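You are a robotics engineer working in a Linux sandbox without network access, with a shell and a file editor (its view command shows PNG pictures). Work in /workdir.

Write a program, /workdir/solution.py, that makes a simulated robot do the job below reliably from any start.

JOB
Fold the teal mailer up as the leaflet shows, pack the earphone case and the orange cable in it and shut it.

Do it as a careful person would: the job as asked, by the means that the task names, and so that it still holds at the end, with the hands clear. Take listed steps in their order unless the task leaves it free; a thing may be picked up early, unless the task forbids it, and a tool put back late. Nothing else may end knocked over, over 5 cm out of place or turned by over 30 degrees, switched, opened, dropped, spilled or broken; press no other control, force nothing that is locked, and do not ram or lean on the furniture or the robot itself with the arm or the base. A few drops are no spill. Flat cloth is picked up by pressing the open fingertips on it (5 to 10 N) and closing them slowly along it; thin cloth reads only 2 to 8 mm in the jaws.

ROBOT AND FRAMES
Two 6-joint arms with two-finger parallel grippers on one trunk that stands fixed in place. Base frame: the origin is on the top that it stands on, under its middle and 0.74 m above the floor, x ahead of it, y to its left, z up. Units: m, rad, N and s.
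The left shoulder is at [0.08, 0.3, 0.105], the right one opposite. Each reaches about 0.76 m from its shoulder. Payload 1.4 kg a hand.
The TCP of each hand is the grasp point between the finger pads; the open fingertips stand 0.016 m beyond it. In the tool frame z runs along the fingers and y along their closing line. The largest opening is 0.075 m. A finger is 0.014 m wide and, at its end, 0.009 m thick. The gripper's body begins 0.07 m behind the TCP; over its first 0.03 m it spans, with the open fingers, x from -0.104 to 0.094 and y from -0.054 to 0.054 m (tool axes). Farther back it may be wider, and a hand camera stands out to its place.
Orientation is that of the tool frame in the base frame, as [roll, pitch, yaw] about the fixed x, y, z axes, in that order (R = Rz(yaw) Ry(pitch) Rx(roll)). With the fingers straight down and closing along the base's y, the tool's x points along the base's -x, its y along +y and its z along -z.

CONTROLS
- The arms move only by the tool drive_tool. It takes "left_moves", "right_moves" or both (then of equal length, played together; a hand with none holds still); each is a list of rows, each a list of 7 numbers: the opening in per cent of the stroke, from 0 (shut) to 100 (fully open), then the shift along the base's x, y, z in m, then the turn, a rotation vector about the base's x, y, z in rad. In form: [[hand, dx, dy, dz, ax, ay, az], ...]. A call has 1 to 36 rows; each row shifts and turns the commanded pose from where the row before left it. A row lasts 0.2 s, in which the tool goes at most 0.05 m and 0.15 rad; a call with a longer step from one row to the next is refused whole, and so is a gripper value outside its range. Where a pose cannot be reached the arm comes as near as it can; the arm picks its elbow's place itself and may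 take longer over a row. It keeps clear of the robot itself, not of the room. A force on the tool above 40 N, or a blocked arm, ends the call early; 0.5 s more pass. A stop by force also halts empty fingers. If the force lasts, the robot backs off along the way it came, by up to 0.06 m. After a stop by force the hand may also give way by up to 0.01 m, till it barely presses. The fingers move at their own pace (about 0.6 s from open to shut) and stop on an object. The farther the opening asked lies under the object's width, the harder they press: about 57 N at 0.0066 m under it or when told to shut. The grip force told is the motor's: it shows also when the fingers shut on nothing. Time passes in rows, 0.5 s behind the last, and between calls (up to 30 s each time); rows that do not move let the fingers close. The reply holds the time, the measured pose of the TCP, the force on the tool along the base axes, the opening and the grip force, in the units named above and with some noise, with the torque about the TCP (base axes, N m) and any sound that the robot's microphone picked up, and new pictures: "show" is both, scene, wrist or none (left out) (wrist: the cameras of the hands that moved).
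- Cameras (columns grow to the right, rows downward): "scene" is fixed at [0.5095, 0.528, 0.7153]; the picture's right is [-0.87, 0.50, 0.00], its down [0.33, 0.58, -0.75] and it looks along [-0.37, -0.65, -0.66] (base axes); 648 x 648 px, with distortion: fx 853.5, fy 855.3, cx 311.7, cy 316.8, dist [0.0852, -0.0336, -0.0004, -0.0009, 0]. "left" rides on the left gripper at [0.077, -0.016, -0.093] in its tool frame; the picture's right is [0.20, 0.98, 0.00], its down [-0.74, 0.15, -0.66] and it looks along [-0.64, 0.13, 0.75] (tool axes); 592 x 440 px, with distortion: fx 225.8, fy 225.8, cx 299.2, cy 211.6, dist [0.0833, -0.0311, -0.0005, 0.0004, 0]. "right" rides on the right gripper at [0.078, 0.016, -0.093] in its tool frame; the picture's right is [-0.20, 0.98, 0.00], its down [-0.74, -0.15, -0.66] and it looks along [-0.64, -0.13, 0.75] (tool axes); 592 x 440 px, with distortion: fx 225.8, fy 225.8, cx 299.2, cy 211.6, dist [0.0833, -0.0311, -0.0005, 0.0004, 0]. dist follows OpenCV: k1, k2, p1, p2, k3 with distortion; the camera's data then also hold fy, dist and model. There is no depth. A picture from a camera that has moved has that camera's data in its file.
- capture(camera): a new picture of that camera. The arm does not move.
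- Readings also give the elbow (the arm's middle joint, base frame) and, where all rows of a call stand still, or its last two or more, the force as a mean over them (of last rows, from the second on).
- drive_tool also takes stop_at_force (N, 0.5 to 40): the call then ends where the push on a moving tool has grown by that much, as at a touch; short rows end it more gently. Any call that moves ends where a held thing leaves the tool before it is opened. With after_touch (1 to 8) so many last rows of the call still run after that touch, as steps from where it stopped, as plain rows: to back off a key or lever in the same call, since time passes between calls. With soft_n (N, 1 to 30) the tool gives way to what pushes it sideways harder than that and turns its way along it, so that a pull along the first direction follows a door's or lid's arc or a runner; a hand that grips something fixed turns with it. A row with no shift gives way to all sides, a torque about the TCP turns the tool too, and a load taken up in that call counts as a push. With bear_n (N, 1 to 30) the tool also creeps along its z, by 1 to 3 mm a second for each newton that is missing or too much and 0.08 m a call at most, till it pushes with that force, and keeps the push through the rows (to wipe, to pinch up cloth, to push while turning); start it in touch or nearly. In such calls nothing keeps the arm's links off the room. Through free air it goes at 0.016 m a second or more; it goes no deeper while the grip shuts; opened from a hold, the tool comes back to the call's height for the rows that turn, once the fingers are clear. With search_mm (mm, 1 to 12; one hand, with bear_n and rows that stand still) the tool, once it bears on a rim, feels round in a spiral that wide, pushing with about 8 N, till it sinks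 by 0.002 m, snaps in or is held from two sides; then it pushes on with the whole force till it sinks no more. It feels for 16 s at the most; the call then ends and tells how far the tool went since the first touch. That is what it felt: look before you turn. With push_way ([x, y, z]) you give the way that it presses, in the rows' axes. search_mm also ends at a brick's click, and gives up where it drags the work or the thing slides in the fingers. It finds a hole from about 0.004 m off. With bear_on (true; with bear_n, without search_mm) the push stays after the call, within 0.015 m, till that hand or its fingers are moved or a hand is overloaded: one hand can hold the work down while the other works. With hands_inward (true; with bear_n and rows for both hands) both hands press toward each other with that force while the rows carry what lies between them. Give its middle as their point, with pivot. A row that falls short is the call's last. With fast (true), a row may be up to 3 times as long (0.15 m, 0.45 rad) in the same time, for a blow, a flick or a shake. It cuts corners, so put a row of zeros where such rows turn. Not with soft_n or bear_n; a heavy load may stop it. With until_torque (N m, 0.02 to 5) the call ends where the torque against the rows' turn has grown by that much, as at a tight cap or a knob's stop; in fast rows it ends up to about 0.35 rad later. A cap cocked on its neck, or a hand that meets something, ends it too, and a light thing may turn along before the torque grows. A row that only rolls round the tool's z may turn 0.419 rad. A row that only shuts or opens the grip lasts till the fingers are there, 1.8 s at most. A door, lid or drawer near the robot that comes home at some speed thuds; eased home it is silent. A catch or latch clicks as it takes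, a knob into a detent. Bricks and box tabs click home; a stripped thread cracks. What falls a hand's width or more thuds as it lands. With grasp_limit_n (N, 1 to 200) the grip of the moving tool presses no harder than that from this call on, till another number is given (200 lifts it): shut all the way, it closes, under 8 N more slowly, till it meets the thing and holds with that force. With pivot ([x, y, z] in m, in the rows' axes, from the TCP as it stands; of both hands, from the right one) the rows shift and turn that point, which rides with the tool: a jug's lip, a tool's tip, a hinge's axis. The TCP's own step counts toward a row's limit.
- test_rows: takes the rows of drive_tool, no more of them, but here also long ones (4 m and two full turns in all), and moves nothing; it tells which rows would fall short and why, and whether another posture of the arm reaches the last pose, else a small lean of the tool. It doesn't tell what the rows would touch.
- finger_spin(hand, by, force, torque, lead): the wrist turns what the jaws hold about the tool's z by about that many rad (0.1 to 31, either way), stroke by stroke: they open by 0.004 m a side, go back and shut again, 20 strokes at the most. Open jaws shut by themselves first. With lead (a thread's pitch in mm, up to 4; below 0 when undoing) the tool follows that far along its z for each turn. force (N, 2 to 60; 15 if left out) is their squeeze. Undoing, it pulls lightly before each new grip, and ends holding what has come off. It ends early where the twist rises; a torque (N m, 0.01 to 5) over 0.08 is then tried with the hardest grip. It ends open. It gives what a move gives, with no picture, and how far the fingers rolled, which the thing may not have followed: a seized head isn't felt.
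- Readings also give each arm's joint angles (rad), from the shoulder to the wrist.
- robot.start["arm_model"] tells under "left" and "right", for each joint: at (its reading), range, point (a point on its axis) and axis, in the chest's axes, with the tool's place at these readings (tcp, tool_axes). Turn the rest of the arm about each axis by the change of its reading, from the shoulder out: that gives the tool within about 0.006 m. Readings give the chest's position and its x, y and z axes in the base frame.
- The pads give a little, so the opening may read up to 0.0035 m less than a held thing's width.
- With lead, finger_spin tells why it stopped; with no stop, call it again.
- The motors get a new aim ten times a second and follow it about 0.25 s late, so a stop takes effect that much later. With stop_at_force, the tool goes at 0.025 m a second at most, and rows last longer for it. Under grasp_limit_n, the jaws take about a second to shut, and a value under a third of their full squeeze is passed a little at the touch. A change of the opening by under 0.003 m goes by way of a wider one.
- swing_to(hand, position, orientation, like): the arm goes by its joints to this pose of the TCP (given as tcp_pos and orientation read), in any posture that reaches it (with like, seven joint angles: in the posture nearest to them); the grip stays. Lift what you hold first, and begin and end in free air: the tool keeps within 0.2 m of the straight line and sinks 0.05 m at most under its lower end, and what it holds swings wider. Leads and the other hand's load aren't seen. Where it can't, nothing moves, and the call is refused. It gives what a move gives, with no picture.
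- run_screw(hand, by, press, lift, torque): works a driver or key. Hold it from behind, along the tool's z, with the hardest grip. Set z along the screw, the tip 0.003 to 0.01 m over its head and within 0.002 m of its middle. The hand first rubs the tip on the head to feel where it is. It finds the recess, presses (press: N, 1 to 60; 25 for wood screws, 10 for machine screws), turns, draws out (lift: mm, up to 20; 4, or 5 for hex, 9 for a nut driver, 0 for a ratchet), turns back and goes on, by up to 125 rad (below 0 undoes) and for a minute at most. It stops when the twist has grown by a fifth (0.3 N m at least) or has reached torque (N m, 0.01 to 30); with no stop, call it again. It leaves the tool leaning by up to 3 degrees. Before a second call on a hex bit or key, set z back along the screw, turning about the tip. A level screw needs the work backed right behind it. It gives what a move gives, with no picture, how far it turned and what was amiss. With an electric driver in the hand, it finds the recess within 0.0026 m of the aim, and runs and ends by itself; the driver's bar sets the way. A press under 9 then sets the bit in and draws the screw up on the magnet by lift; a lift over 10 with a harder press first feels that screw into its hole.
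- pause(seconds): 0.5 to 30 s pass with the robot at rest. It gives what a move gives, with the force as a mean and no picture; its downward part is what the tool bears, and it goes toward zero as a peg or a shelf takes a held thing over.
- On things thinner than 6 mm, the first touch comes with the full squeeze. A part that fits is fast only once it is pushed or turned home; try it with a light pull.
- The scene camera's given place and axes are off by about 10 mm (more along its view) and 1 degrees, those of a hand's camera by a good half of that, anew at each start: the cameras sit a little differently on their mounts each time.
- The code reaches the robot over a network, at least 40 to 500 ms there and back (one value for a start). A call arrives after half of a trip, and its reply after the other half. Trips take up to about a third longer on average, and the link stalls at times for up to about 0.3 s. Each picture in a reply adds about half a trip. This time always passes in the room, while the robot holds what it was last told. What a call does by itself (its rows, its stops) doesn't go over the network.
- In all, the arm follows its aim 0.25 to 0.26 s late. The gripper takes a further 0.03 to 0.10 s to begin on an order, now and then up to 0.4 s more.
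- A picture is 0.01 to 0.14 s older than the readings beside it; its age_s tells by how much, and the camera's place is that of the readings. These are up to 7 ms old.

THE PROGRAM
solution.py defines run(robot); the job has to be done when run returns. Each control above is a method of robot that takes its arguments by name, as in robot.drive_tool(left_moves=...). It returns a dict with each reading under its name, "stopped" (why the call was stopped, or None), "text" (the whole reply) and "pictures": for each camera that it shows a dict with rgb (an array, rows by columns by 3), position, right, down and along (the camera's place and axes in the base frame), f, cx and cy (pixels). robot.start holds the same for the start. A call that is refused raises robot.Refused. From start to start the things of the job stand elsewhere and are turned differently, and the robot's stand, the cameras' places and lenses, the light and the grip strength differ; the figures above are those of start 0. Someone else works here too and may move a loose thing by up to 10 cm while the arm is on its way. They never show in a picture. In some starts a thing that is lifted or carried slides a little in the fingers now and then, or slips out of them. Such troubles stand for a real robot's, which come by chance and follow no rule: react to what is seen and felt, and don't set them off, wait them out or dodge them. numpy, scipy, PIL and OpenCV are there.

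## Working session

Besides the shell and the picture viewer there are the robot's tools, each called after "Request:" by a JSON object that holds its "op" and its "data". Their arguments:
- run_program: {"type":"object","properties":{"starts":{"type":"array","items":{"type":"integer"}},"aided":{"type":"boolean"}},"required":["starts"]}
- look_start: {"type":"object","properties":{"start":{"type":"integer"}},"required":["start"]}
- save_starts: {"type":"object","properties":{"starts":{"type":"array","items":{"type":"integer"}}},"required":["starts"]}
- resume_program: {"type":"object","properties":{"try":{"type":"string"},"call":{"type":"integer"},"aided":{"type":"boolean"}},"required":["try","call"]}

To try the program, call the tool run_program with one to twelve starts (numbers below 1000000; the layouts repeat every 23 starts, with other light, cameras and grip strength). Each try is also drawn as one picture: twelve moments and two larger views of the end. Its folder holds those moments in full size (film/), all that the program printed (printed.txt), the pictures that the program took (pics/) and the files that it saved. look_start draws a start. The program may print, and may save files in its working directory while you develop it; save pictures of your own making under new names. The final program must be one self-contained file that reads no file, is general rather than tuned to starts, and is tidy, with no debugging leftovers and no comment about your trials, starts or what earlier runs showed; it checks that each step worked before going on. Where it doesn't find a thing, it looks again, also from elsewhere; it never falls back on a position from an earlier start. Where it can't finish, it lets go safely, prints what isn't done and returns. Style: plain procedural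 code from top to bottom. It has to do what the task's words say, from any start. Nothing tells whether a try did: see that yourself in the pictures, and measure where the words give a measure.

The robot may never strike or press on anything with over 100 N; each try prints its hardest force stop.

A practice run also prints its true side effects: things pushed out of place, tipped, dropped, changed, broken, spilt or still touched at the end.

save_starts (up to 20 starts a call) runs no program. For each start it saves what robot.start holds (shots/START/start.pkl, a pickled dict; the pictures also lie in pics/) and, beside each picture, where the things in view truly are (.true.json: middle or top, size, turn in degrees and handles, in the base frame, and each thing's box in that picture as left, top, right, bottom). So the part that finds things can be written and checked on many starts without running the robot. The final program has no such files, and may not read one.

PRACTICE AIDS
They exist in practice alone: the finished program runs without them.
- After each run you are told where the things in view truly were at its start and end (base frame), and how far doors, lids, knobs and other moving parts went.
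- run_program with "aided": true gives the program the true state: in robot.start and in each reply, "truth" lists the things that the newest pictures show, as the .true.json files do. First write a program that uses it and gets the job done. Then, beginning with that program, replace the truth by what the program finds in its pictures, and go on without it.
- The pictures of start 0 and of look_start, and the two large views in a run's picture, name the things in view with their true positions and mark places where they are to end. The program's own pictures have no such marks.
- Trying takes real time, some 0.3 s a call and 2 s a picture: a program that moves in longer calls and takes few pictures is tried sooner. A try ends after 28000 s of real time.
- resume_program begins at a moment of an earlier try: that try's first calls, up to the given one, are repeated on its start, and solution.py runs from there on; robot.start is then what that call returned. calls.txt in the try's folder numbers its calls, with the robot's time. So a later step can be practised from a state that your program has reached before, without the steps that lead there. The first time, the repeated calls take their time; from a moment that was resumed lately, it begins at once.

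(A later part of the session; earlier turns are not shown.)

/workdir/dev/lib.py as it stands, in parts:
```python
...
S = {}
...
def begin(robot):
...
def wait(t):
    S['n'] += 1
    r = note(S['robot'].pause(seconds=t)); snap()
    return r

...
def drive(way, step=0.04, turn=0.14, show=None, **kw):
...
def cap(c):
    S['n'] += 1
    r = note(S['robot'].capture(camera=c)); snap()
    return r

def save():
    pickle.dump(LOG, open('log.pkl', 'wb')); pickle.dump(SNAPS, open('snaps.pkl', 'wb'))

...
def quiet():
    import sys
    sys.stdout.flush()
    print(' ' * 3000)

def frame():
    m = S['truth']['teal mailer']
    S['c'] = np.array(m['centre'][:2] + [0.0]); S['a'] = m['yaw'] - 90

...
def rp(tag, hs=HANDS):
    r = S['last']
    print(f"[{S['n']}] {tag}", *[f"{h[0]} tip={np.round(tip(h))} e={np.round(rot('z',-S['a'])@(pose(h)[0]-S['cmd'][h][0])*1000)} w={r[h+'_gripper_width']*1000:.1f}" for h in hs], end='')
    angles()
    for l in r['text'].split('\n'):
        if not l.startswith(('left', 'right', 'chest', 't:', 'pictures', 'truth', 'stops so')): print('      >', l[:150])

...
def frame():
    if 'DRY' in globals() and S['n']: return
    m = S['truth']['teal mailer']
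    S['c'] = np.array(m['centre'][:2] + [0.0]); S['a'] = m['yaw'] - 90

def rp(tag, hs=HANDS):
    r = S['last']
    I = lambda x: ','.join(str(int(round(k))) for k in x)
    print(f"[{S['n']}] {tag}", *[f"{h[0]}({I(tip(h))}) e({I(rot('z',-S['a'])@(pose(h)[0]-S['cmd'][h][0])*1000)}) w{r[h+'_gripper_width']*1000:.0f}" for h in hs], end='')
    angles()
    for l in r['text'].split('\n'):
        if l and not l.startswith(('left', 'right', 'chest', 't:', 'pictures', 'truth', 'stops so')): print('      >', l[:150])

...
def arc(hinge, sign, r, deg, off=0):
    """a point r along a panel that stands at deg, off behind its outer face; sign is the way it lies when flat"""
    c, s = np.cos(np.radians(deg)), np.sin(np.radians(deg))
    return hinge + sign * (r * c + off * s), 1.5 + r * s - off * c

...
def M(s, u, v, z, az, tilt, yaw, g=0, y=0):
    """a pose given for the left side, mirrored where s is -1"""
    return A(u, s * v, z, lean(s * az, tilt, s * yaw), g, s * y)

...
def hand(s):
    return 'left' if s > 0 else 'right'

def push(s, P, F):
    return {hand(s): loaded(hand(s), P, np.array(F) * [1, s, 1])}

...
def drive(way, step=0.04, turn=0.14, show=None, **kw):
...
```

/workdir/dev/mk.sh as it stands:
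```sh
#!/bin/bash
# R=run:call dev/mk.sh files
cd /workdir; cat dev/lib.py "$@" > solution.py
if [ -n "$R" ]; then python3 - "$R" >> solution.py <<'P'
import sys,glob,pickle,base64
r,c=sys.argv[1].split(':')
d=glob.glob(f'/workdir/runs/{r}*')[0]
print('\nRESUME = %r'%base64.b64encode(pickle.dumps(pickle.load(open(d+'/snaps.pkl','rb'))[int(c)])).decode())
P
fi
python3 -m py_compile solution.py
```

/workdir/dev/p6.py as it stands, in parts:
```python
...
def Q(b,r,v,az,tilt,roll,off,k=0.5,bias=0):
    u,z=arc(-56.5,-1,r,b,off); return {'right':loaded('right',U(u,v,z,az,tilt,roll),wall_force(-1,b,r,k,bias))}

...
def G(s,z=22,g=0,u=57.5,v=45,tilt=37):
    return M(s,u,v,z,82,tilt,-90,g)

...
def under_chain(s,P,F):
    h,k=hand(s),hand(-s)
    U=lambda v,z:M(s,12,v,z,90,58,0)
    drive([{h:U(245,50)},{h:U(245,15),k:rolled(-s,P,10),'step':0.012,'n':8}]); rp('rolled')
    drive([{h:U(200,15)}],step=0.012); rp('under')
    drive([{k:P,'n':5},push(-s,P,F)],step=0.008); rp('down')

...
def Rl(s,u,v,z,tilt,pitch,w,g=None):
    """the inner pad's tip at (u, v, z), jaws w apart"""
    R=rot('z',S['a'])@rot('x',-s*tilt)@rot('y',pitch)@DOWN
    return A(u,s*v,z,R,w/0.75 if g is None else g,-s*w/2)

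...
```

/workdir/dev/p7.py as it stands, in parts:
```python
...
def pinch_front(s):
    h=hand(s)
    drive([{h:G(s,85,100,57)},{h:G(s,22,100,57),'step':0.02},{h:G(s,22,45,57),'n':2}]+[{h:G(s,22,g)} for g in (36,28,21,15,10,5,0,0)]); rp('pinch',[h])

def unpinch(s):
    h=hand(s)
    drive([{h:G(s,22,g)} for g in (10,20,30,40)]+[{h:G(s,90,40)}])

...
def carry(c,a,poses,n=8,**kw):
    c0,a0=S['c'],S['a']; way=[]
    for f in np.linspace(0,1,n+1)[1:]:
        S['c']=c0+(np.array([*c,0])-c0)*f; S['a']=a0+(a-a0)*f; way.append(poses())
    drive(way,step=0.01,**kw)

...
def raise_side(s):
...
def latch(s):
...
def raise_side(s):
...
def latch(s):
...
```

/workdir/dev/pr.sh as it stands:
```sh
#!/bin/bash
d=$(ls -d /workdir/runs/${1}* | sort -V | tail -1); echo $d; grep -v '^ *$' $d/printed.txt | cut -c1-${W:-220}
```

```bash
cd /workdir; dev/pr.sh 061; ls runs/061*; ls runs/061*/film | head -20; cat dev/geo.py; cat dev/chk.py; cat dev/dry.py; cat dev/sheet.py
```

```text
/workdir/runs/061_start16
[38] pinch l(58,44,23) e(1,-1,1) w2   [344, 26, 2] 88.0 0 B=86 EBl=-13 EBr=-13 EFl=-16 EFr=-16 F=89 Wr=14
[39] ready r(-94,-131,18) e(-2,-1,0) w0   [344, 26, 2] 88.0 0 B=86 EBl=-13 EBr=-14 EFl=-16 F=89 Wr=14
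[40] ear l(60,45,23) e(2,0,1) w2 r(-49,-56,19) e(6,0,0) w0   [345, 28, 2] 88.0 0 B=65 EBr=169 EFl=-16 EFr=-16 F=90 Wr=14
[42] out l(59,45,23) e(2,0,1) w2 r(-22,-159,47) e(-2,1,-2) w0   [345, 28, 2] 88.0 0 B=66 EBl=-12 EBr=101 EFl=-16 EFr=-16 F=90 Wr=14
[43] ready r(97,-127,27) e(2,1,5) w0   [345, 27, 2] 88.0 0 B=66 EBl=-12 EBr=101 EFl=-16 EFr=-16 F=89
[44] ear l(57,45,23) e(-1,0,1) w2 r(37,-61,28) e(-11,-8,-3) w0   [342, 27, 2] 88.0 0 B=67 EBl=-12 EBr=101 EFl=-16 EFr=164 F=88 Wr=14
[46] out r(15,-130,36) e(0,0,-4) w0   [343, 28, 2] 88.0 0 B=67 EBl=-12 EBr=101 EFl=-16 EFr=94 F=88 Wr=14
[49] pinch r(59,-44,21) e(1,1,-1) w2   [341, 24, 2] 92.0 0 B=68 EBl=-12 EBr=101 EFl=-16 EFr=94 F=88
[50] ready l(-91,131,17) e(2,1,-1) w0   [341, 24, 2] 92.0 0 B=68 EBl=-12 EBr=101 EFl=-16 EFr=94 F=88
[51] ear l(-35,62,20) e(19,7,1) w0 r(59,-46,21) e(2,-1,-1) w2   [342, 22, 3] 92.0 1 B=78 EBl=139 EBr=101 EFl=-12 EFr=94 F=90
[53] out l(-21,156,51) e(-1,-4,1) w0 r(59,-46,21) e(1,-1,-1) w2   [342, 22, 2] 92.0 0 B=78 EBl=82 EBr=101 EFl=-16 EFr=94 F=89
[54] ready l(95,126,28) e(0,-2,6) w0   [342, 22, 2] 92.0 0 B=78 EBl=82 EBr=101 EFl=-16 EFr=94 F=88
[55] ear l(36,60,24) e(-12,7,-6) w0 r(60,-47,21) e(3,-2,-1) w2   [344, 21, 2] 91.0 0 B=78 EBl=82 EBr=101 EFl=172 EFr=94 F=88
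[57] out l(14,128,36) e(-1,-2,-4) w0   [344, 21, 2] 91.0 0 B=78 EBl=82 EBr=101 EFl=102 EFr=94 F=88
[59] shift l(0,218,99) e(1,-2,-1) w0 r(61,-46,21) e(3,-1,-1) w2   [322, 14, 2] 93.0 0 B=78 EBr=101 EFl=102 EFr=94 F=89
[60] rolled l(13,244,16) e(1,-1,1) w0 r(55,-50,29) e(-2,0,-1) w2   [316, 9, 18] 97.0 9 B=78 EBr=101 EFl=102 EFr=94 F=89 Or=9 Wr=14
[61] under l(12,200,14) e(0,0,-1) w0 r(55,-50,29) e(-2,-1,-2) w2   [316, 9, 18] 97.0 9 B=78 EBl=82 EBr=101 EFl=102 EFr=94 F=89 Or=9
[62] down l(12,200,13) e(0,0,-2) w0 r(56,-49,19) e(21,26,41) w2   [318, 9, 2] 97.0 0 B=78 Cl=6 EBl=82 EBr=101 EFl=102 EFr=94 F=89 Il=5 Ol=11
[63] raise l(-1,139,94) e(-1,2,-4) w0 r(56,-49,19) e(20,26,41) w2   [318, 9, 2] 97.0 0 B=78 Cl=7 EBl=82 EBr=101 EFl=102 EFr=94 F=89 Il=6 Ol=59
[64] turned l(0,137,95) e(0,-1,-3) w0 r(59,-46,24) e(1,-1,2) w2   [299, 22, 3] 105.0 1 B=78 Cl=5 EBl=82 EBr=101 EFl=102 EFr=94 F=88 Il=5 Ol=62
[65] raise l(0,105,80) e(-1,1,-1) w75 r(57,-48,20) e(19,22,42) w2   [300, 20, 2] 107.0 0 B=78 Cl=8 EBl=92 EBr=101 EFl=102 EFr=94 F=88 Il=6 Ol=91
[66] V l(-2,71,53) e(-4,-1,10) w59 r(57,-48,20) e(19,22,42) w2   [299, 20, 2] 107.0 0 B=79 Cl=69 EBl=98 EBr=101 EFl=102 EFr=94 F=88 Il=30 Ol=91
[69] over r(-32,-80,71) e(-2,0,-1) w0   [299, 20, 2] 107.0 0 B=79 Cl=70 EBl=98 EBr=101 EFl=102 EFr=94 F=89 Il=29 Ol=91 Wr=13
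[70] pressed r(-19,-90,50) e(-6,3,15) w0   [299, 20, 2] 107.0 0 B=79 Cl=71 EBl=98 EBr=101 EFl=102 EFr=94 F=89 Il=29 Ol=91 Wr=17
[71] upright l(0,72,37) e(-2,-3,6) w49   [299, 18, 2] 106.0 0 B=79 Cl=66 EBl=95 EBr=101 EFl=100 EFr=94 F=85 Il=62 Ol=90 Wr=13
[72] roll l(0,76,31) e(-1,-2,10) w33   [303, 14, 2] 107.0 0 B=79 Cl=64 EBl=90 EBr=101 EFl=93 EFr=94 F=85 Il=86 Ol=89 Wr=13
[73] deep l(1,78,31) e(0,-5,14) w25   [306, 12, 2] 108.0 0 B=80 Cl=60 EBl=93 EBr=105 EFl=94 EFr=94 F=86 Il=100 Ol=91 Wr=13
[74] shut l(5,78,30) e(3,-11,12) w8   [307, 4, 2] 106.0 0 B=81 Cl=60 EBl=90 EBr=113 EFl=90 EFr=93 F=86 Il=120 Ol=90 Wr=13
[75] light l(5,78,30) e(3,-11,12) w8   [307, 4, 2] 106.0 0 B=81 Cl=60 EBl=90 EBr=113 EFl=90 EFr=93 F=86 Il=120 Ol=90 Wr=13
[76] down l(5,76,29) e(-12,-10,32) w8   [307, 4, 2] 106.0 0 B=81 Cl=60 EBl=90 EBr=113 EFl=90 EFr=93 F=86 Il=120 Ol=90 Wr=13
[77] down l(5,75,28) e(-26,-9,48) w8   [307, 4, 2] 106.0 0 B=81 Cl=60 EBl=90 EBr=113 EFl=90 EFr=93 F=86 Il=120 Ol=90 Wr=13
[78] down l(7,76,28) e(-34,-7,60) w8   [307, 4, 2] 106.0 0 B=81 Cl=60 EBl=90 EBr=114 EFl=90 EFr=93 F=86 Il=120 Ol=90 Wr=13
[80] out l(12,83,73) e(1,-1,-4) w37   [307, 16, 7] 104.0 3 B=82 Cl=42 EBl=87 EBr=103 EFl=90 EFr=93 F=85 Il=75 Ol=78 Or=2 Wr=13
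[81] off l(12,83,73) e(1,-1,-4) w37 r(7,-105,95) e(-3,5,0) w0   [310, -1, 2] 103.0 0 B=81 Cl=41 EBl=82 EBr=101 EFl=90 EFr=93 F=85 Il=72 Ol=58 Wr=13
REACH ['left hand out of reach, approached as far as the arm can: row 4 (row 4: joint 4 at its end (1 is at the shoulder); short by 0.003 m and 0.035 rad)']
STOPPED None
[82] over l(0,88,83) e(0,0,0) w0   [310, -1, 2] 103.0 0 B=81 Cl=40 EBl=82 EBr=101 EFl=90 EFr=93 F=85 Il=71 Ol=52 Wr=13
[83] top l(7,66,66) e(-26,-13,48) w0   [310, -1, 2] 103.0 0 B=87 Cl=38 EBl=129 EBr=101 EFl=90 EFr=93 F=85 Il=78 Ol=71 Wr=13
REACH ['left hand out of reach, approached as far as the arm can: row 6 (row 6: joint 4 at its end (1 is at the shoulder); short by 0.012 m and 0.0 rad)']
STOPPED None
[84] off l(-2,82,74) e(0,0,0) w0   [306, 0, 2] 104.0 0 B=84 Cl=40 EBl=95 EBr=101 EFl=90 EFr=93 F=85 Il=77 Ol=58 Wr=13
[86] pinch l(59,47,25) e(1,2,3) w2   [306, 8, 2] 103.0 0 B=82 Cl=41 EBl=81 EFl=90 EFr=93 F=91 Il=74 Ol=41 Wr=13
[87] shift l(61,47,27) e(2,2,5) w2 r(-2,-219,101) e(-1,1,1) w0   [326, -10, 2] 90.0 0 B=82 Cl=40 EBl=81 EFl=90 EFr=93 F=91 Il=72 Ol=40 Wr=13
[88] rolled l(58,47,36) e(0,-2,6) w2 r(10,-244,17) e(-2,1,2) w0   [325, -6, 17] 88.0 10 B=82 Cl=40 EBl=81 EFl=90 EFr=93 F=90 Il=71 Ol=40
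[89] under l(58,47,36) e(0,-2,6) w2 r(12,-200,14) e(0,0,-1) w0   [325, -6, 17] 88.0 10 B=82 Cl=40 EBl=81 EFl=90 EFr=93 F=90 Il=71 Ol=40
[90] down l(59,48,25) e(23,-27,47) w2 r(10,-200,13) e(-1,0,-2) w0   [329, -2, 2] 89.0 0 B=82 Cl=40 Cr=5 EBl=81 EBr=101 EFl=90 EFr=93 F=90 Il=71 Ir=5 Ol=41 Or=9
[91] raise l(59,48,24) e(23,-27,46) w2 r(-2,-139,95) e(-2,-2,-3) w0   [329, -2, 2] 89.0 0 B=81 Cl=40 Cr=7 EBl=81 EBr=101 EFl=90 EFr=93 F=90 Il=71 Ir=6 Ol=41 Or=58 Wr=13
[92] turned l(60,47,29) e(2,2,6) w2 r(-1,-138,96) e(-1,0,-2) w0   [304, -19, 2] 78.0 0 B=81 Cl=40 Cr=6 EBl=81 EBr=101 EFl=90 EFr=93 F=90 Il=71 Ir=5 Ol=41 Or=60 Wr=13
[93] raise l(57,44,25) e(18,-26,47) w2 r(-1,-103,81) e(-2,0,0) w75   [304, -19, 2] 77.0 0 B=82 Cl=40 Cr=7 EBl=81 EBr=101 EFl=90 EFr=93 F=90 Il=71 Ir=6 Ol=41 Or=89 Wr=13
[94] V l(57,44,25) e(18,-26,47) w2 r(-2,-73,49) e(-5,-1,6) w59   [304, -19, 2] 77.0 0 B=82 Cr=80 EBl=81 EBr=101 EFl=90 EFr=94 F=90 Il=71 Ir=12 Ol=41 Or=90 Wr=13
[97] free l(40,135,98) e(-1,5,-2) w30 r(-2,-73,49) e(-5,-1,6) w59   [303, -18, 2] 79.0 0 B=82 Cl=40 Cr=82 EBr=101 EFl=90 EFr=94 F=89 Il=71 Ir=10 Ol=41 Or=90 Wr=13
[98] upright r(-3,-69,43) e(-5,5,13) w48   [303, -12, 2] 80.0 0 B=82 Cl=40 Cr=73 EBr=99 EFl=90 EFr=93 F=89 Il=71 Ir=42 Ol=42 Or=90 Wr=13
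[99] roll r(-3,-72,30) e(-4,4,10) w35   [304, -8, 2] 80.0 0 B=82 Cl=40 Cr=78 EBr=89 EFl=90 EFr=90 F=86 Il=70 Ir=67 Ol=42 Or=88 Wr=13
STOPPED stopped in row 4 (right hand): the held thing left the tool; the commanded pose is now the measured one
[101] deep r(-1,-75,29) e(-3,7,13) w24   [309, -5, 2] 77.0 0 B=82 Cl=40 Cr=79 EBr=91 EFl=90 EFr=92 F=87 Il=70 Ir=82 Ol=42 Or=90 Wr=13
[102] shut r(1,-81,30) e(-1,8,13) w8   [306, -3, 4] 80.0 2 B=82 Cl=40 Cr=69 EBr=90 EFl=90 EFr=90 F=87 Il=70 Ir=111 Ol=42 Or=90 Wr=13
[103] light r(1,-81,30) e(-1,8,13) w9   [306, -3, 4] 80.0 2 B=82 Cl=40 Cr=69 EBr=90 EFl=90 EFr=90 F=87 Il=70 Ir=111 Ol=42 Or=90 Wr=13
[104] down r(2,-80,29) e(-16,5,33) w9   [306, -3, 4] 80.0 2 B=82 Cl=40 Cr=69 EBr=90 EFl=90 EFr=90 F=87 Il=70 Ir=111 Ol=42 Or=90 Wr=13
[105] down r(3,-80,27) e(-30,3,50) w9   [306, -3, 4] 80.0 2 B=83 Cl=40 Cr=73 EBr=90 EFl=90 EFr=90 F=86 Il=70 Ir=107 Ol=42 Or=90 Wr=13
[106] down r(4,-80,25) e(-40,2,61) w9   [306, -3, 4] 80.0 1 B=83 Cl=40 Cr=78 EBr=90 EFl=90 EFr=90 F=86 Il=70 Ir=102 Ol=42 Or=90 Wr=13
[108] out r(6,-94,70) e(0,-1,-5) w37   [300, -3, 2] 82.0 0 B=83 Cl=40 Cr=77 EBl=81 EBr=90 EFl=90 EFr=90 F=87 Il=70 Ir=102 Ol=43 Or=90 Wr=13
REACH ['right hand out of reach, approached as far as the arm can: row 4 (row 4: joint 4 at its end (1 is at the shoulder); short by 0.006 m and 0.035 rad)']
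STOPPED None
[109] over r(1,-93,81) e(0,0,0) w0   [300, -3, 2] 82.0 0 B=83 Cl=40 Cr=77 EBr=90 EFl=90 EFr=90 F=86 Il=70 Ir=102 Ol=43 Or=90 Wr=13
[110] top r(8,-87,66) e(-26,-8,48) w0   [300, -3, 2] 82.0 0 B=83 Cl=40 Cr=82 EBr=91 EFl=90 EFr=90 F=86 Il=70 Ir=98 Ol=43 Or=90 Wr=13
      > heard: click, click
REACH ['right hand out of reach, approached as far as the arm can: row 6 (row 6: joint 4 at its end (1 is at the shoulder); short by 0.014 m and 0.0 rad)']
STOPPED None
[111] off r(1,-88,71) e(0,0,0) w0   [297, -2, 2] 81.0 0 B=83 Cl=40 Cr=82 EBr=90 EFl=90 EFr=90 F=86 Il=70 Ir=98 Ol=43 Or=90 Wr=13
calls.txt
film
film.png
log.pkl
pics
printed.txt
snaps.pkl
solution.py
00_124s.png
01_130s.png
02_146s.png
03_165s.png
04_180s.png
05_212s.png
06_226s.png
07_253s.png
08_268s.png
09_299s.png
10_315s.png
11_326s.png
"""offline clearance tools"""
import sys; sys.path.insert(0,'/workdir/dev')
from lib import *
import lib
load_arms(ARMS0); S['c']=np.array([0.356,0,0]); S['a']=0; S['n']=0
import functools
@functools.lru_cache(None)
def _hand_pts(h,g):
    w=g*0.375; P=[];L=[]
    for s in (1,-1):
        for d in np.r_[0:87:5]:
            t=min(9+0.29*d,16.5)
            for x in np.linspace(-7-0.78*d,7,2+d//8):
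                for y in (0,t): P.append((x,s*(w+y),17-d)); L.append('tip' if d<15 else 'fing')
    for z in (-70,-77,-85,-100):
        for x in np.linspace(-104,10,20):
            for y in (np.linspace(-54,54,19) if z==-70 or x in(-104,10) else (-54,54)): P.append((x,y,z)); L.append('body')
    sy=-16 if h=='left' else 16
    for x in np.linspace(64,96,6):
        for y in np.linspace(-18,18,7):
            for z in np.linspace(-86,-118,6): P.append((x,sy+y,z+(x-64)*0.2)); L.append('cam')
    for f in np.linspace(0,1,10): P.append((10+55*f,sy*f,-125+10*f));L.append('cam')
    return np.array(P,float),np.array(L)
def hand_pts(h,g): return _hand_pts(h,int(round(g/4)*4))
def poly_dist(Q,poly):
    poly=np.array(poly,float); a=poly; b=np.roll(poly,-1,0); e=b-a
    d=Q[:,None,:2]-a; t=np.clip((d*e).sum(-1)/(e*e).sum(-1),0,1); dd=np.linalg.norm(d-t[...,None]*e,axis=-1).min(1)
    y=Q[:,1:2]; cr=((a[:,1]>y)!=(b[:,1]>y))&(Q[:,0:1]<a[:,0]+(y-a[:,1])*e[:,0]/np.where(e[:,1]==0,1e-9,e[:,1]))
    dd[cr.sum(1)%2==1]=0
    return np.hypot(dd,Q[:,2]-1.5)-1.5
def clear(h,ps,ang,edge=0.385,skip=(),q0=None,parts=False):
    p,R,g=ps; q,m=ik(h,p,R,q0)
    P,L=hand_pts(h,g); Wd=P@R.T+p*1000; rad=np.zeros(len(P))
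    if m>-9:
        sp=spheres(h,q)[:9]*1000; Wd=np.r_[Wd,sp]; rad=np.r_[rad,SPH[:9,4]*1000]; L=np.r_[L,['arm']*9]
    M=(Wd-S['c']*1000)@rot('z',S['a']); out=[]
    k=L!='tip'
    for n,(Rr,t) in fold(ang).items():
        if n in skip: continue
        d=poly_dist((M-t)@Rr,PANELS[n][3])-rad; d[~k]=999; i=d.argmin(); out.append((round(d[i]),n,str(L[i])))
        if parts and L[i]=='fing': d[L=='fing']=999; i=d.argmin(); out.append((round(d[i]),n,str(L[i])))
    dt=np.hypot(np.maximum(Wd[:,0]-edge*1000,0),np.maximum(Wd[:,2],0))+np.minimum(Wd[:,2],0)*(Wd[:,0]<edge*1000)-rad; dt[~k]=999; i=dt.argmin(); out.append((round(dt[i]),'table',str(L[i])))
    out.sort()
    return round(float(m),2),out
def show(h,ps,ang,n=4,**k):
    m,o=clear(h,ps,ang,**k); return f'm={m} '+' '.join(f'{a}/{b}:{d}' for d,a,b in o[:n])

def body_gap(h,q,g):
    p,R,_,_=fk(h,q); P,L=hand_pts(h,g); Wd=P@R.T+p*1000; sp=spheres(h,q)[:9]*1000; rad=SPH[:9,4]*1000
    mast=min((np.hypot(*sp[:,:2].T)-rad).min(),np.hypot(*Wd[:,:2].T).min())-36
    b=np.array([60,300 if h=='left' else -300])
    own=np.hypot(np.hypot(*(Wd[:,:2]-b).T),np.maximum(Wd[:,2]-130,0)).min()-57
    return {'mast':round(mast),'own':round(own)}

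def pair_gap(q,g):
    P={}; sp={}
    for h in HANDS:
        p,R,_,_=fk(h,q[h]); P[h]=hand_pts(h,g[h])[0][::2]@R.T+p*1000; sp[h]=spheres(h,q[h])[:9]*1000
    rad=SPH[:9,4]*1000
    from scipy.spatial import cKDTree
    out=[(cKDTree(P['left']).query(P['right'])[0].min()-4,'hands')]
    for a,b in (HANDS,HANDS[::-1]):
        d=np.linalg.norm(P[a][:,None]-sp[b],axis=-1)-rad; out.append((d.min()-3,a[0]+'hand-'+b[0]+str(d.min(0).argmin())))
    g0=self_gap(q); out.append((g0[0]*1000,g0[1]))
    d,n=min(out); return d/1000,n
#!/usr/bin/env python3
"""chk.py run hand from to : measured hand against true box"""
import sys,glob; sys.path.insert(0,'/workdir/dev')
from geo import *
d=sorted(glob.glob('/workdir/runs/'+sys.argv[1]+'*'))[-1]; h=sys.argv[2]
L=pickle.load(open(d+'/log.pkl','rb')); n0=min(pickle.load(open(d+'/snaps.pkl','rb')))-1
ang={}
for i,r in enumerate(L):
    t=r.get('truth') or []
    for x in (t['things'] if isinstance(t,dict) else t):
        n=x['name'].replace('teal mailer ','')
        if n in NAMES: ang[NAMES[n]]=x['now']
        if n=='teal mailer': S['c']=np.array(x['centre'][:2]+[0]); S['a']=x['yaw']-90
    if 'left_tcp_pos' not in r or not int(sys.argv[3])<=n0+i<=int(sys.argv[4]): continue
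    p,R=pose(h,r); g=r[h+'_gripper_width']/0.00075
    Rm=rot('z',-S['a'])@R; m,o=clear(h,(p,R,g),ang,parts=True)
    tp=rot('z',-S['a'])@(p+R[:,2]*0.018-S['c'])*1000; cam=rot('z',-S['a'])@(p+R@[.077,-.016 if h=='left' else .016,-.093]-S['c'])*1000
    print(n0+i,'tip',np.round(tp),'cam',np.round(cam),'tilt %.0f pitch %.0f yaw %.0f'%(np.degrees(np.arcsin(-Rm[1,2])),np.degrees(np.arcsin(-Rm[0,2])),np.degrees(np.arcsin(-Rm[0,1]))),' '.join(f'{a}/{b}:{d}' for d,a,b in o[:7]))
"""kinematic dry run of solution.py: python3 dev/dry.py START"""
import sys,json,os,pickle,numpy as np,importlib.util,io,contextlib
from scipy.spatial.transform import Rotation as Rot
sys.path.insert(0,'/workdir/dev')
spec=importlib.util.spec_from_file_location('sol','/workdir/solution.py'); sol=importlib.util.module_from_spec(spec); spec.loader.exec_module(sol)
s=sys.argv[1]
import geo
class Fake:
    Refused=ValueError
    def __init__(o):
        o.start=pickle.load(open(f'/workdir/shots/{s}/start.pkl','rb'))
        o.start['truth']=json.load(open(f'/workdir/shots/{s}/pics/000_scene.true.json'))['things']
        o.r={k:v for k,v in o.start.items() if k!='truth'}; o.p=None; o.n=0
    def init(o):
        if o.p is None:
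            o.p={h:[np.array(x) for x in sol.S['cmd'][h]] for h in sol.HANDS}; o.q={h:sol.ik(h,*o.p[h])[0] for h in sol.HANDS}; o.g=dict(sol.S['grip'])
    def out(o):
        o.init()
        for h in sol.HANDS:
            o.r[h+'_tcp_pos']=list(o.p[h][0]); o.r[h+'_orientation']=list(Rot.from_matrix(o.p[h][1]).as_euler('xyz')); q=o.q[h]; o.r[h+'_joint angles']=[q[0],q[1],0,*q[2:]]; o.r[h+'_gripper_width']=o.g[h]*0.00075
        return dict(o.r,text='')
    def drive_tool(o,left_moves=None,right_moves=None,**kw):
        o.init(); M={'left':left_moves,'right':right_moves}; worst={}; col=(9,''); near={}
        for i in range(len(left_moves or right_moves)):
            for h in M:
                if M[h]:
                    r=M[h][i]; o.g[h]=r[0]; o.p[h]=[o.p[h][0]+r[1:4],Rot.from_rotvec(r[4:]).as_matrix()@o.p[h][1]]
                    q,m=sol.ik(h,*o.p[h],o.q[h])
                    if m>-9: o.q[h]=q
                    for nm,d in geo.body_gap(h,o.q[h],o.g[h]).items():
                        if d<8 and d<near.get((h[0],nm,''),(99,))[0]: near[h[0],nm,'']=(d,i)
                    if sol.S.get('ang') is not None:
                        geo.S.update(c=sol.S['c'],a=sol.S['a'])
                        for d,a,l in geo.clear(h,(*o.p[h],o.g[h]),sol.S['ang'],q0=o.q[h],parts=True)[1]:
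                            if d<(4 if l!='fing' else -0.5) and d<near.get((h[0],a,l),(99,))[0]: near[h[0],a,l]=(d,i)
                    if m<worst.get(h,(0.04,))[0]: worst[h]=(m,i,np.round(q,2))
            if True:
                c=geo.pair_gap(o.q,o.g)
                if c[0]<col[0]: col=(*c,i)
        for h,w in worst.items(): print('DRY call',sol.S['n'],h,'margin %.2f row %d'%w[:2],w[2],file=sys.stderr)
        if near: print('DRY call',sol.S['n'],'near',' '.join('%s:%s/%s=%d@%d'%(*k,*v) for k,v in near.items()),file=sys.stderr)
        if col[0]<0.004: print('DRY call',sol.S['n'],'gap %.3f %s row %d'%col,file=sys.stderr)
        return o.out()
    def pause(o,**k): return o.out()
    def capture(o,camera): return {'stopped':None,'text':'','pictures':o.start['pictures']}
    def test_rows(o,**k): return {'text':'every row is in reach'}
os.chdir('/tmp'); sol.DRY=True
with contextlib.redirect_stdout(io.StringIO()): sol.run(Fake())
print('dry ok')
#!/usr/bin/env python3
"""sheet.py [run] pattern... -> /tmp/a.png ; env S=scale C=cols CROP=l,t,r,b"""
import sys,glob,os
from PIL import Image,ImageDraw
runs=sorted(glob.glob('/workdir/runs/*'),key=lambda p:int(os.path.basename(p).split('_')[0]))
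a=sys.argv[1:]
run=runs[-1]
if a and a[0].startswith('@'): run=[r for r in runs if os.path.basename(r).startswith(a[0][1:])][-1]; a=a[1:]
fs=[]
for p in a: fs+=sorted(glob.glob(f'{run}/pics/{p}.png')) or sorted(glob.glob(f'{run}/{p}.png'))
s=float(os.environ.get('S',1)); c=int(os.environ.get('C',3))
ims=[Image.open(f).convert('RGB') for f in fs]
if 'CROP' in os.environ: ims=[i.crop(tuple(map(int,os.environ['CROP'].split(',')))) if ('scene' in f or 'film' in f or 'ALL' in os.environ) else i for i,f in zip(ims,fs)]
ims=[i.resize((int(i.width*s),int(i.height*s)),Image.LANCZOS) for i in ims]
if 'FLIP' in os.environ: ims=[i.rotate(180) if ('left' in f or 'right' in f) else i for i,f in zip(ims,fs)]
w=max(i.width for i in ims);h=max(i.height for i in ims); c=min(c,len(ims))
W=Image.new('RGB',(w*c,h*((len(ims)+c-1)//c)))
for k,(i,f) in enumerate(zip(ims,fs)):
    ImageDraw.Draw(i).text((3,3),os.path.basename(f)[:-4],fill=(255,255,0)); W.paste(i,(k%c*w,k//c*h))
W.save('/tmp/a.png'); print(run,len(fs),W.size)
```

View /workdir/start0/pics/000_scene.png

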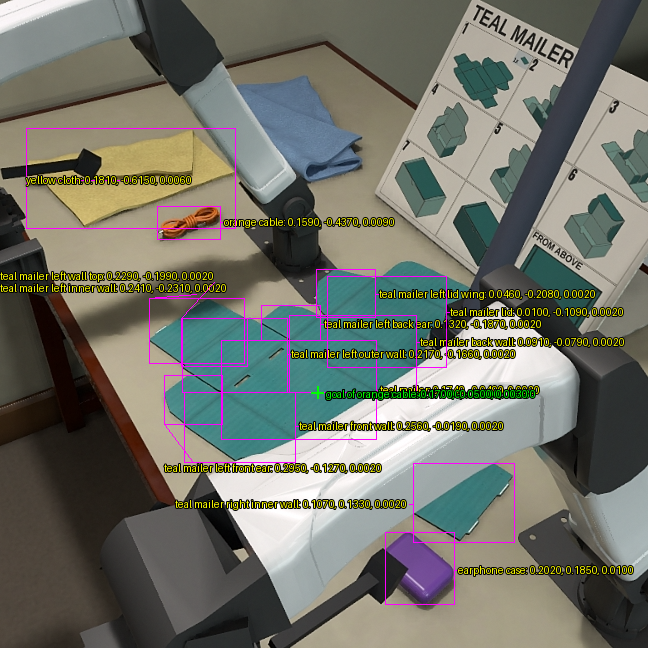

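View /workdir/runs/061_start16/film.png

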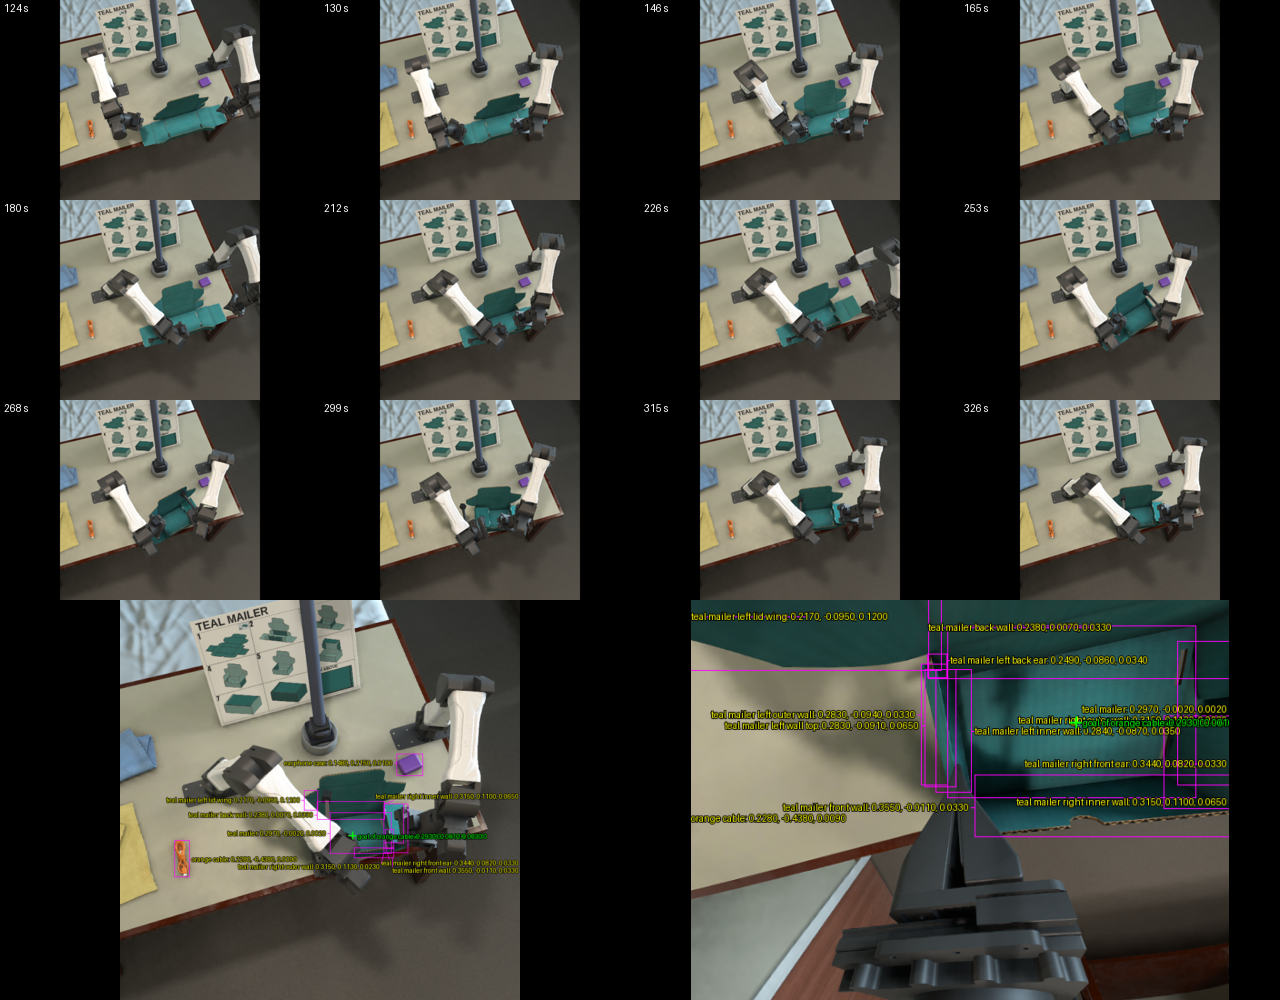

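```bash
cd /workdir; cat > dev/p8.py <<'E'

def upright(s):
    h=hand(s)
    def P(b,off,F=0,v=68,r=80):
        u,z=arc(-56.5,-1,r,b,off); return push(s,M(s,u,v,z,102,55,5),(F,0,0))
    drive([{h:M(s,-30,190,80,92,52,-20)},{h:M(s,-105,170,75,102,55,5)},{h:M(s,-105,68,72,102,55,5)}]); rp('behind',[h])
    drive([P(75,10),P(85,7),P(93,7,1.5)],step=0.012); rp('pushed',[h]); wait(3)
    drive([P(80,12),{h:M(s,-95,175,80,102,55,5)},{h:M(s,-20,200,90,92,50,-30)}],step=0.025); rp('upright',[h])

def top_press(s,D=18):
    h=hand(s); P=lambda z:Rl(s,0,87,z,0,17,0)
    drive([{h:P(76),'n':4},{h:P(68),'step':0.01}]); rp('over',[h])
    drive([push(s,P(66),(0,0,-D))],step=0.008); rp('top',[h])
    drive([{h:P(70),'step':0.015},{h:Rl(s,15,95,85,10,12,0)}]); rp('off',[h])

def side(s,first):
    h,k=hand(s),hand(-s)
    carry((0.32,0.018*s),0,lambda:{k:G(-s),h:M(s,0,220,100,95,48,-35)},n=5); rp('shift'); frame()
    under_chain(s,G(-s),(0,0,-14))
    raise_side(s)
    drive([{k:G(-s)}],step=0.012); unpinch(-s); frame()
    drive([{k:G(-s,100,40,40,130)}]); rp('free')
    latch(s)
    frame(); top_press(s); frame()
E
cat > dev/m.py <<'E'

def run(robot):
    begin(robot); frame(); S['ang']=dict(B=78,F=88,EFl=100,EFr=94,EBl=82,EBr=101)
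    upright(1); S['ang']=None
    side(1,True)
    drive([{'left':M(1,40,110,90,86,30,-40,100),'right':M(-1,-10,220,100,100,45,-30)},{'left':G(1,90,100,57,70)}])
    pinch_front(1)
    side(-1,False)
    cap('scene')
    save(); quiet()
E
R=061:57 dev/mk.sh dev/p6.py dev/p7.py dev/p8.py dev/m.py; python3 dev/dry.py 16
```

```text
dry okDRY call 58 near l:Wl/fing=-1@14 l:Wl/body=0@14
DRY call 59 near l:L/fing=-1@0 l:Wl/body=-1@0 l:Wl/fing=-1@1
DRY call 61 near l:Wl/body=-1@0 l:L/fing=-1@1 l:Wl/fing=-1@1
```

```bash
cd /workdir; python3 dev/chk.py 061 right 39 42; python3 dev/chk.py 061 left 50 53; python3 dev/tl.py 058 B F EBl EBr | cut -c1-600; python3 dev/tl.py 054 B F | cut -c1-400; cat dev/tl.py
```

```text
39 tip [ -92. -137.   18.] cam [-167. -229.   84.] tilt -55 pitch 2 yaw 10 EBr/fing:1 table/fing:16 Or/fing:21 Cr/fing:22 Ir/fing:22 Ir/body:28 Wr/body:37
40 tip [-50. -62.  19.] cam [-121. -156.   87.] tilt -55 pitch 4 yaw 10 EFr/body:5 EBr/fing:6 B/fing:8 base/fing:14 Or/fing:16 table/fing:17 Cr/body:21
41 tip [-49. -63.  19.] cam [-119. -158.   87.] tilt -55 pitch 5 yaw 10 EFr/body:3 EBr/fing:7 B/fing:9 base/fing:14 Or/fing:16 table/fing:17 Wr/cam:20
42 tip [ -19. -163.   47.] cam [ -94. -255.  114.] tilt -54 pitch 2 yaw 11 Ir/fing:42 table/fing:45 Cr/fing:47 Or/fing:51 Ir/body:66 Wr/fing:75 EFr/fing:77
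50 tip [-80. 140.  17.] cam [-152.  234.   83.] tilt 55 pitch 3 yaw -12 EBl/fing:5 Ol/fing:15 table/fing:15 Cl/fing:16 Il/fing:17 Il/body:27 Wl/body:46
51 tip [-29.  70.  20.] cam [-103.  162.   87.] tilt 54 pitch 2 yaw -12 EBl/fing:9 EFl/body:10 Ol/fing:15 base/fing:15 table/fing:18 Wl/cam:20 B/fing:24
52 tip [-29.  70.  20.] cam [-103.  163.   87.] tilt 54 pitch 3 yaw -12 EBl/fing:9 EFl/body:10 Ol/fing:15 base/fing:15 table/fing:18 Wl/cam:20 B/fing:24
53 tip [ -9. 162.  51.] cam [-81. 257. 116.] tilt 55 pitch 3 yaw -12 Il/fing:45 table/fing:48 Cl/fing:49 Ol/fing:52 Il/body:66 EFl/fing:69 EBl/fing:71
64 t=196.7 B=77.1 F=88.8 EBl=75.4 EBr=80.9
65 t=199.7 B=77.1 F=88.6 EBl=75.4 EBr=80.9
66 t=203.1 B=76.6 F=88.5 EBl=76.8 EBr=80.9
67 t=206.1 B=76.2 F=88.6 EBl=87.6 EBr=80.9
68 t=208.3 B=77.2 F=88.6 EBl=98.6 EBr=80.9
69 t=209.9 B=77.3 F=88.6 EBl=98.7 EBr=80.9
70 t=212.3 B=77.4 F=88.6 EBl=98.8 EBr=80.9
71 t=214.1 B=77.3 F=88.6 EBl=98.8 EBr=80.9
72 t=216.3 B=77.3 F=91.2 EBl=98.8 EBr=78.4
73 t=217.9 B=77.3 F=91.4 EBl=96.7 EBr=78.4
74 t=219.4 B=77.8 F=91.4 EBl=95.9 EBr=78.4
75 t=220.8 B=77.8 F=91.3 EBl=94.7 EBr=78.4
76 t=222.6 B=78.3 F=91.2 EBl=91.9 EBr=78.4
77 t=224.0 B=78.9 F=91.2 EBl=91.6 EBr=78.4
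78 t=225.8 B=79.0 F=91.3 EBl=91.6 EBr=78.4
79 t=227.2 B=79.6 F=91.4 EBl=91.5 EBr=78.4
80 t=229.0 B=80.2 F=91.4 EBl=91.4 EBr=78.4
81 t=231.0 B=80.2 F=91.7 EBl=79.1 EBr=78.4
82 t=232.6 B=80.4 F=88.8 EBl=79.0 EBr=78.4
83 t=-1.0 B=80.4 F=88.8 EBl=79.0 EBr=78.4
19 t=54.5 B=71.6 F=-1.5
20 t=58.3 B=71.6 F=-1.5
21 t=62.3 B=71.6 F=-1.5
22 t=64.1 B=71.6 F=-1.2
23 t=67.3 B=71.6 F=102.9
24 t=69.9 B=71.6 F=144.0
25 t=82.5 B=71.5 F=148.7
26 t=85.9 B=71.5 F=88.3
27 t=89.7 B=71.4 F=88.3
28 t=92.9 B=71.5 F=88.3
29 t=96.5 B=70.7 F=88.3
30 t=98.3 B=70.8 F=88.3
31 t=101.5 B=141.6 F=88.3
32 t=114.1 B=148.4 F=88.3
33 t=116.9 B=88.0 F=88.3
34 t=120.3 B=88.0 F=88.2
35 t=123.7 B=87.7 F=88.3
36 t=-1.0 B=87.7 F=88.3
#!/usr/bin/env python3
"""tl.py run names... : timeline of hinge angles"""
import pickle,glob,sys
sys.path.insert(0,'/workdir/dev')
from lib import true_angles
d=sorted(glob.glob('/workdir/runs/'+sys.argv[1]+'*'))[-1]
L=pickle.load(open(d+'/log.pkl','rb')); n0=min(pickle.load(open(d+'/snaps.pkl','rb')))-1
for i,r in enumerate(L):
    t=r.get('truth')
    if not t: continue
    a=true_angles(t['things'] if isinstance(t,dict) else t)
    print(n0+i,'t=%.1f'%r.get('t',-1),' '.join(f'{n}={a[n]:.1f}' for n in sys.argv[2:] if n in a))
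```

```bash
cd /workdir; python3 - <<'E'
import re
s=open('dev/p8.py').read()
a=s.index('def upright'); b=s.index('def top_press')
s=s[:a]+'''def upright(s):
    h=hand(s); Q=lambda u,v,z:M(s,u,v,z,100,56,-80)
    def P(b,off,F=0,v=80,r=90):
        u,z=arc(-56.5,-1,r,b,off); return push(s,Q(u,v,z),(F,0,0))
    drive([{h:M(s,-20,175,85,92,50,-50)},{h:Q(-115,165,85)},{h:Q(-115,80,80)}]); rp('behind',[h])
    drive([P(75,12),P(85,10),P(94,9,1)],step=0.012); rp('pushed',[h]); wait(3)
    drive([P(80,14),{h:Q(-90,175,85)},{h:M(s,-20,200,90,92,50,-40)}],step=0.025); rp('upright',[h])

'''+s[b:]
open('dev/p8.py','w').write(s)
E
R=061:57 dev/mk.sh dev/p6.py dev/p7.py dev/p8.py dev/m.py; python3 dev/dry.py 16
```

```text
dry okDRY call 59 near l:Wl/fing=-1@1
DRY call 61 near l:Wl/fing=-1@0
```

Request:
{"op": "resume_program", "data": {"try": "061_start16", "call": 57, "aided": true}}

```text
start 16: the program ran to its end; ended at 324 s after 53 calls; force stops 0; side effects: none; picture: runs/062_start16/film.png
truly, at the start (base frame, m): teal mailer middle [0.182, -0.076, 0.002], turned 77.0 degrees; earphone case middle [0.148, 0.215, 0.01], turned 98.0 degrees; teal mailer inside top [0.179, -0.075, 0.003], turned 77.0 degrees; orange cable middle [0.228, -0.438, 0.009], turned 178.0 degrees; yellow cloth middle [0.181, -0.615, 0.006]; teal mailer right inner wall middle [0.226, 0.113, 0.002], turned to 0.0 degrees (shut 90.0, open 0.0); blue towel middle [-0.093, -0.617, 0.01]; teal mailer right wall top middle [0.218, 0.08, 0.002], turned to 0.0 degrees (shut 90.0, open 0.0); teal mailer left inner wall middle [0.139, -0.265, 0.002], turned to 0.0 degrees (shut 90.0, open 0.0); teal mailer right front ear middle [0.292, 0.017, 0.002], turned to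 -0.0 degrees (shut 90.0, open 0.0); teal mailer right outer wall middle [0.21, 0.046, 0.002], turned to -0.0 degrees (shut 90.0, open 0.0); teal mailer left wall top middle [0.147, -0.232, 0.002], turned to 0.0 degrees (shut 90.0, open 0.0); teal mailer left front ear middle [0.241, -0.207, 0.002], turned to -0.0 degrees (shut 90.0, open 0.0); teal mailer left outer wall middle [0.155, -0.198, 0.002], turned to -0.0 degrees (shut 90.0, open 0.0); teal mailer right back ear middle [0.123, 0.056, 0.002], turned to 0.0 degrees (shut 90.0, open 0.0); teal mailer left back ear middle [0.072, -0.169, 0.002], turned to 0.0 degrees (shut 90.0, open 0.0)
truly, at the end (base frame, m): teal mailer middle [0.302, -0.004, 0.002], turned 78.0 degrees; earphone case middle [0.148, 0.215, 0.01], turned 98.0 degrees; teal mailer inside top [0.298, -0.003, 0.003], turned 78.0 degrees; orange cable middle [0.228, -0.438, 0.009], turned 178.0 degrees; teal mailer left wall top middle [0.282, -0.092, 0.065], turned to 86.4 degrees (shut 90.0, open 0.0); teal mailer left inner wall middle [0.283, -0.088, 0.034], turned to 93.0 degrees (shut 90.0, open 0.0); teal mailer left outer wall middle [0.282, -0.095, 0.033], turned to 89.5 degrees (shut 90.0, open 0.0); teal mailer left front ear middle [0.314, -0.099, 0.033], turned to 89.5 degrees (shut 90.0, open 0.0); teal mailer left lid wing middle [0.219, -0.093, 0.12], turned to 13.3 degrees (shut 90.0, open 0.0); teal mailer right wall top middle [0.321, 0.084, 0.065], turned to 89.7 degrees (shut 90.0, open 0.0); teal mailer left back ear middle [0.249, -0.085, 0.034], turned to 89.6 degrees (shut 90.0, open 0.0); teal mailer right front ear middle [0.353, 0.077, 0.033], turned to 89.5 degrees (shut 90.0, open 0.0); teal mailer right outer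 wall middle [0.322, 0.087, 0.033], turned to 89.5 degrees (shut 90.0, open 0.0); teal mailer right inner wall middle [0.32, 0.08, 0.034], turned to 89.7 degrees (shut 90.0, open 0.0); teal mailer right back ear middle [0.288, 0.091, 0.034], turned to 89.5 degrees (shut 90.0, open 0.0); teal mailer front wall middle [0.358, -0.016, 0.033], turned to 87.6 degrees (shut 90.0, open 0.0)
truly, parts that move: teal mailer right inner wall turns from 90 (shut) to 0 (open) degrees: 0 at the start, 0 to 110.1 on the way, 89.7 at the end; teal mailer right wall top turns from 90 (shut) to 0 (open) degrees: 0 at the start, 0 to 97 on the way, 89.7 at the end; teal mailer left inner wall turns from 90 (shut) to 0 (open) degrees: 0 at the start, 0 to 110 on the way, 93 at the end; teal mailer right front ear turns from 90 (shut) to 0 (open) degrees: -0 at the start, -16.5 to 172 on the way, 89.5 at the end; teal mailer right outer wall turns from 90 (shut) to 0 (open) degrees: -0 at the start, -0 to 90.6 on the way, 89.5 at the end; teal mailer left wall top turns from 90 (shut) to 0 (open) degrees: 0 at the start, 0 to 93.6 on the way, 86.4 at the end; teal mailer left front ear turns from 90 (shut) to 0 (open) degrees: -0 at the start, -16.1 to 162.7 on the way, 89.5 at the end; teal mailer left outer wall turns from 90 (shut) to 0 (open) degrees: -0 at the start, -0 to 90.5 on the way, 89.5 at the end
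```

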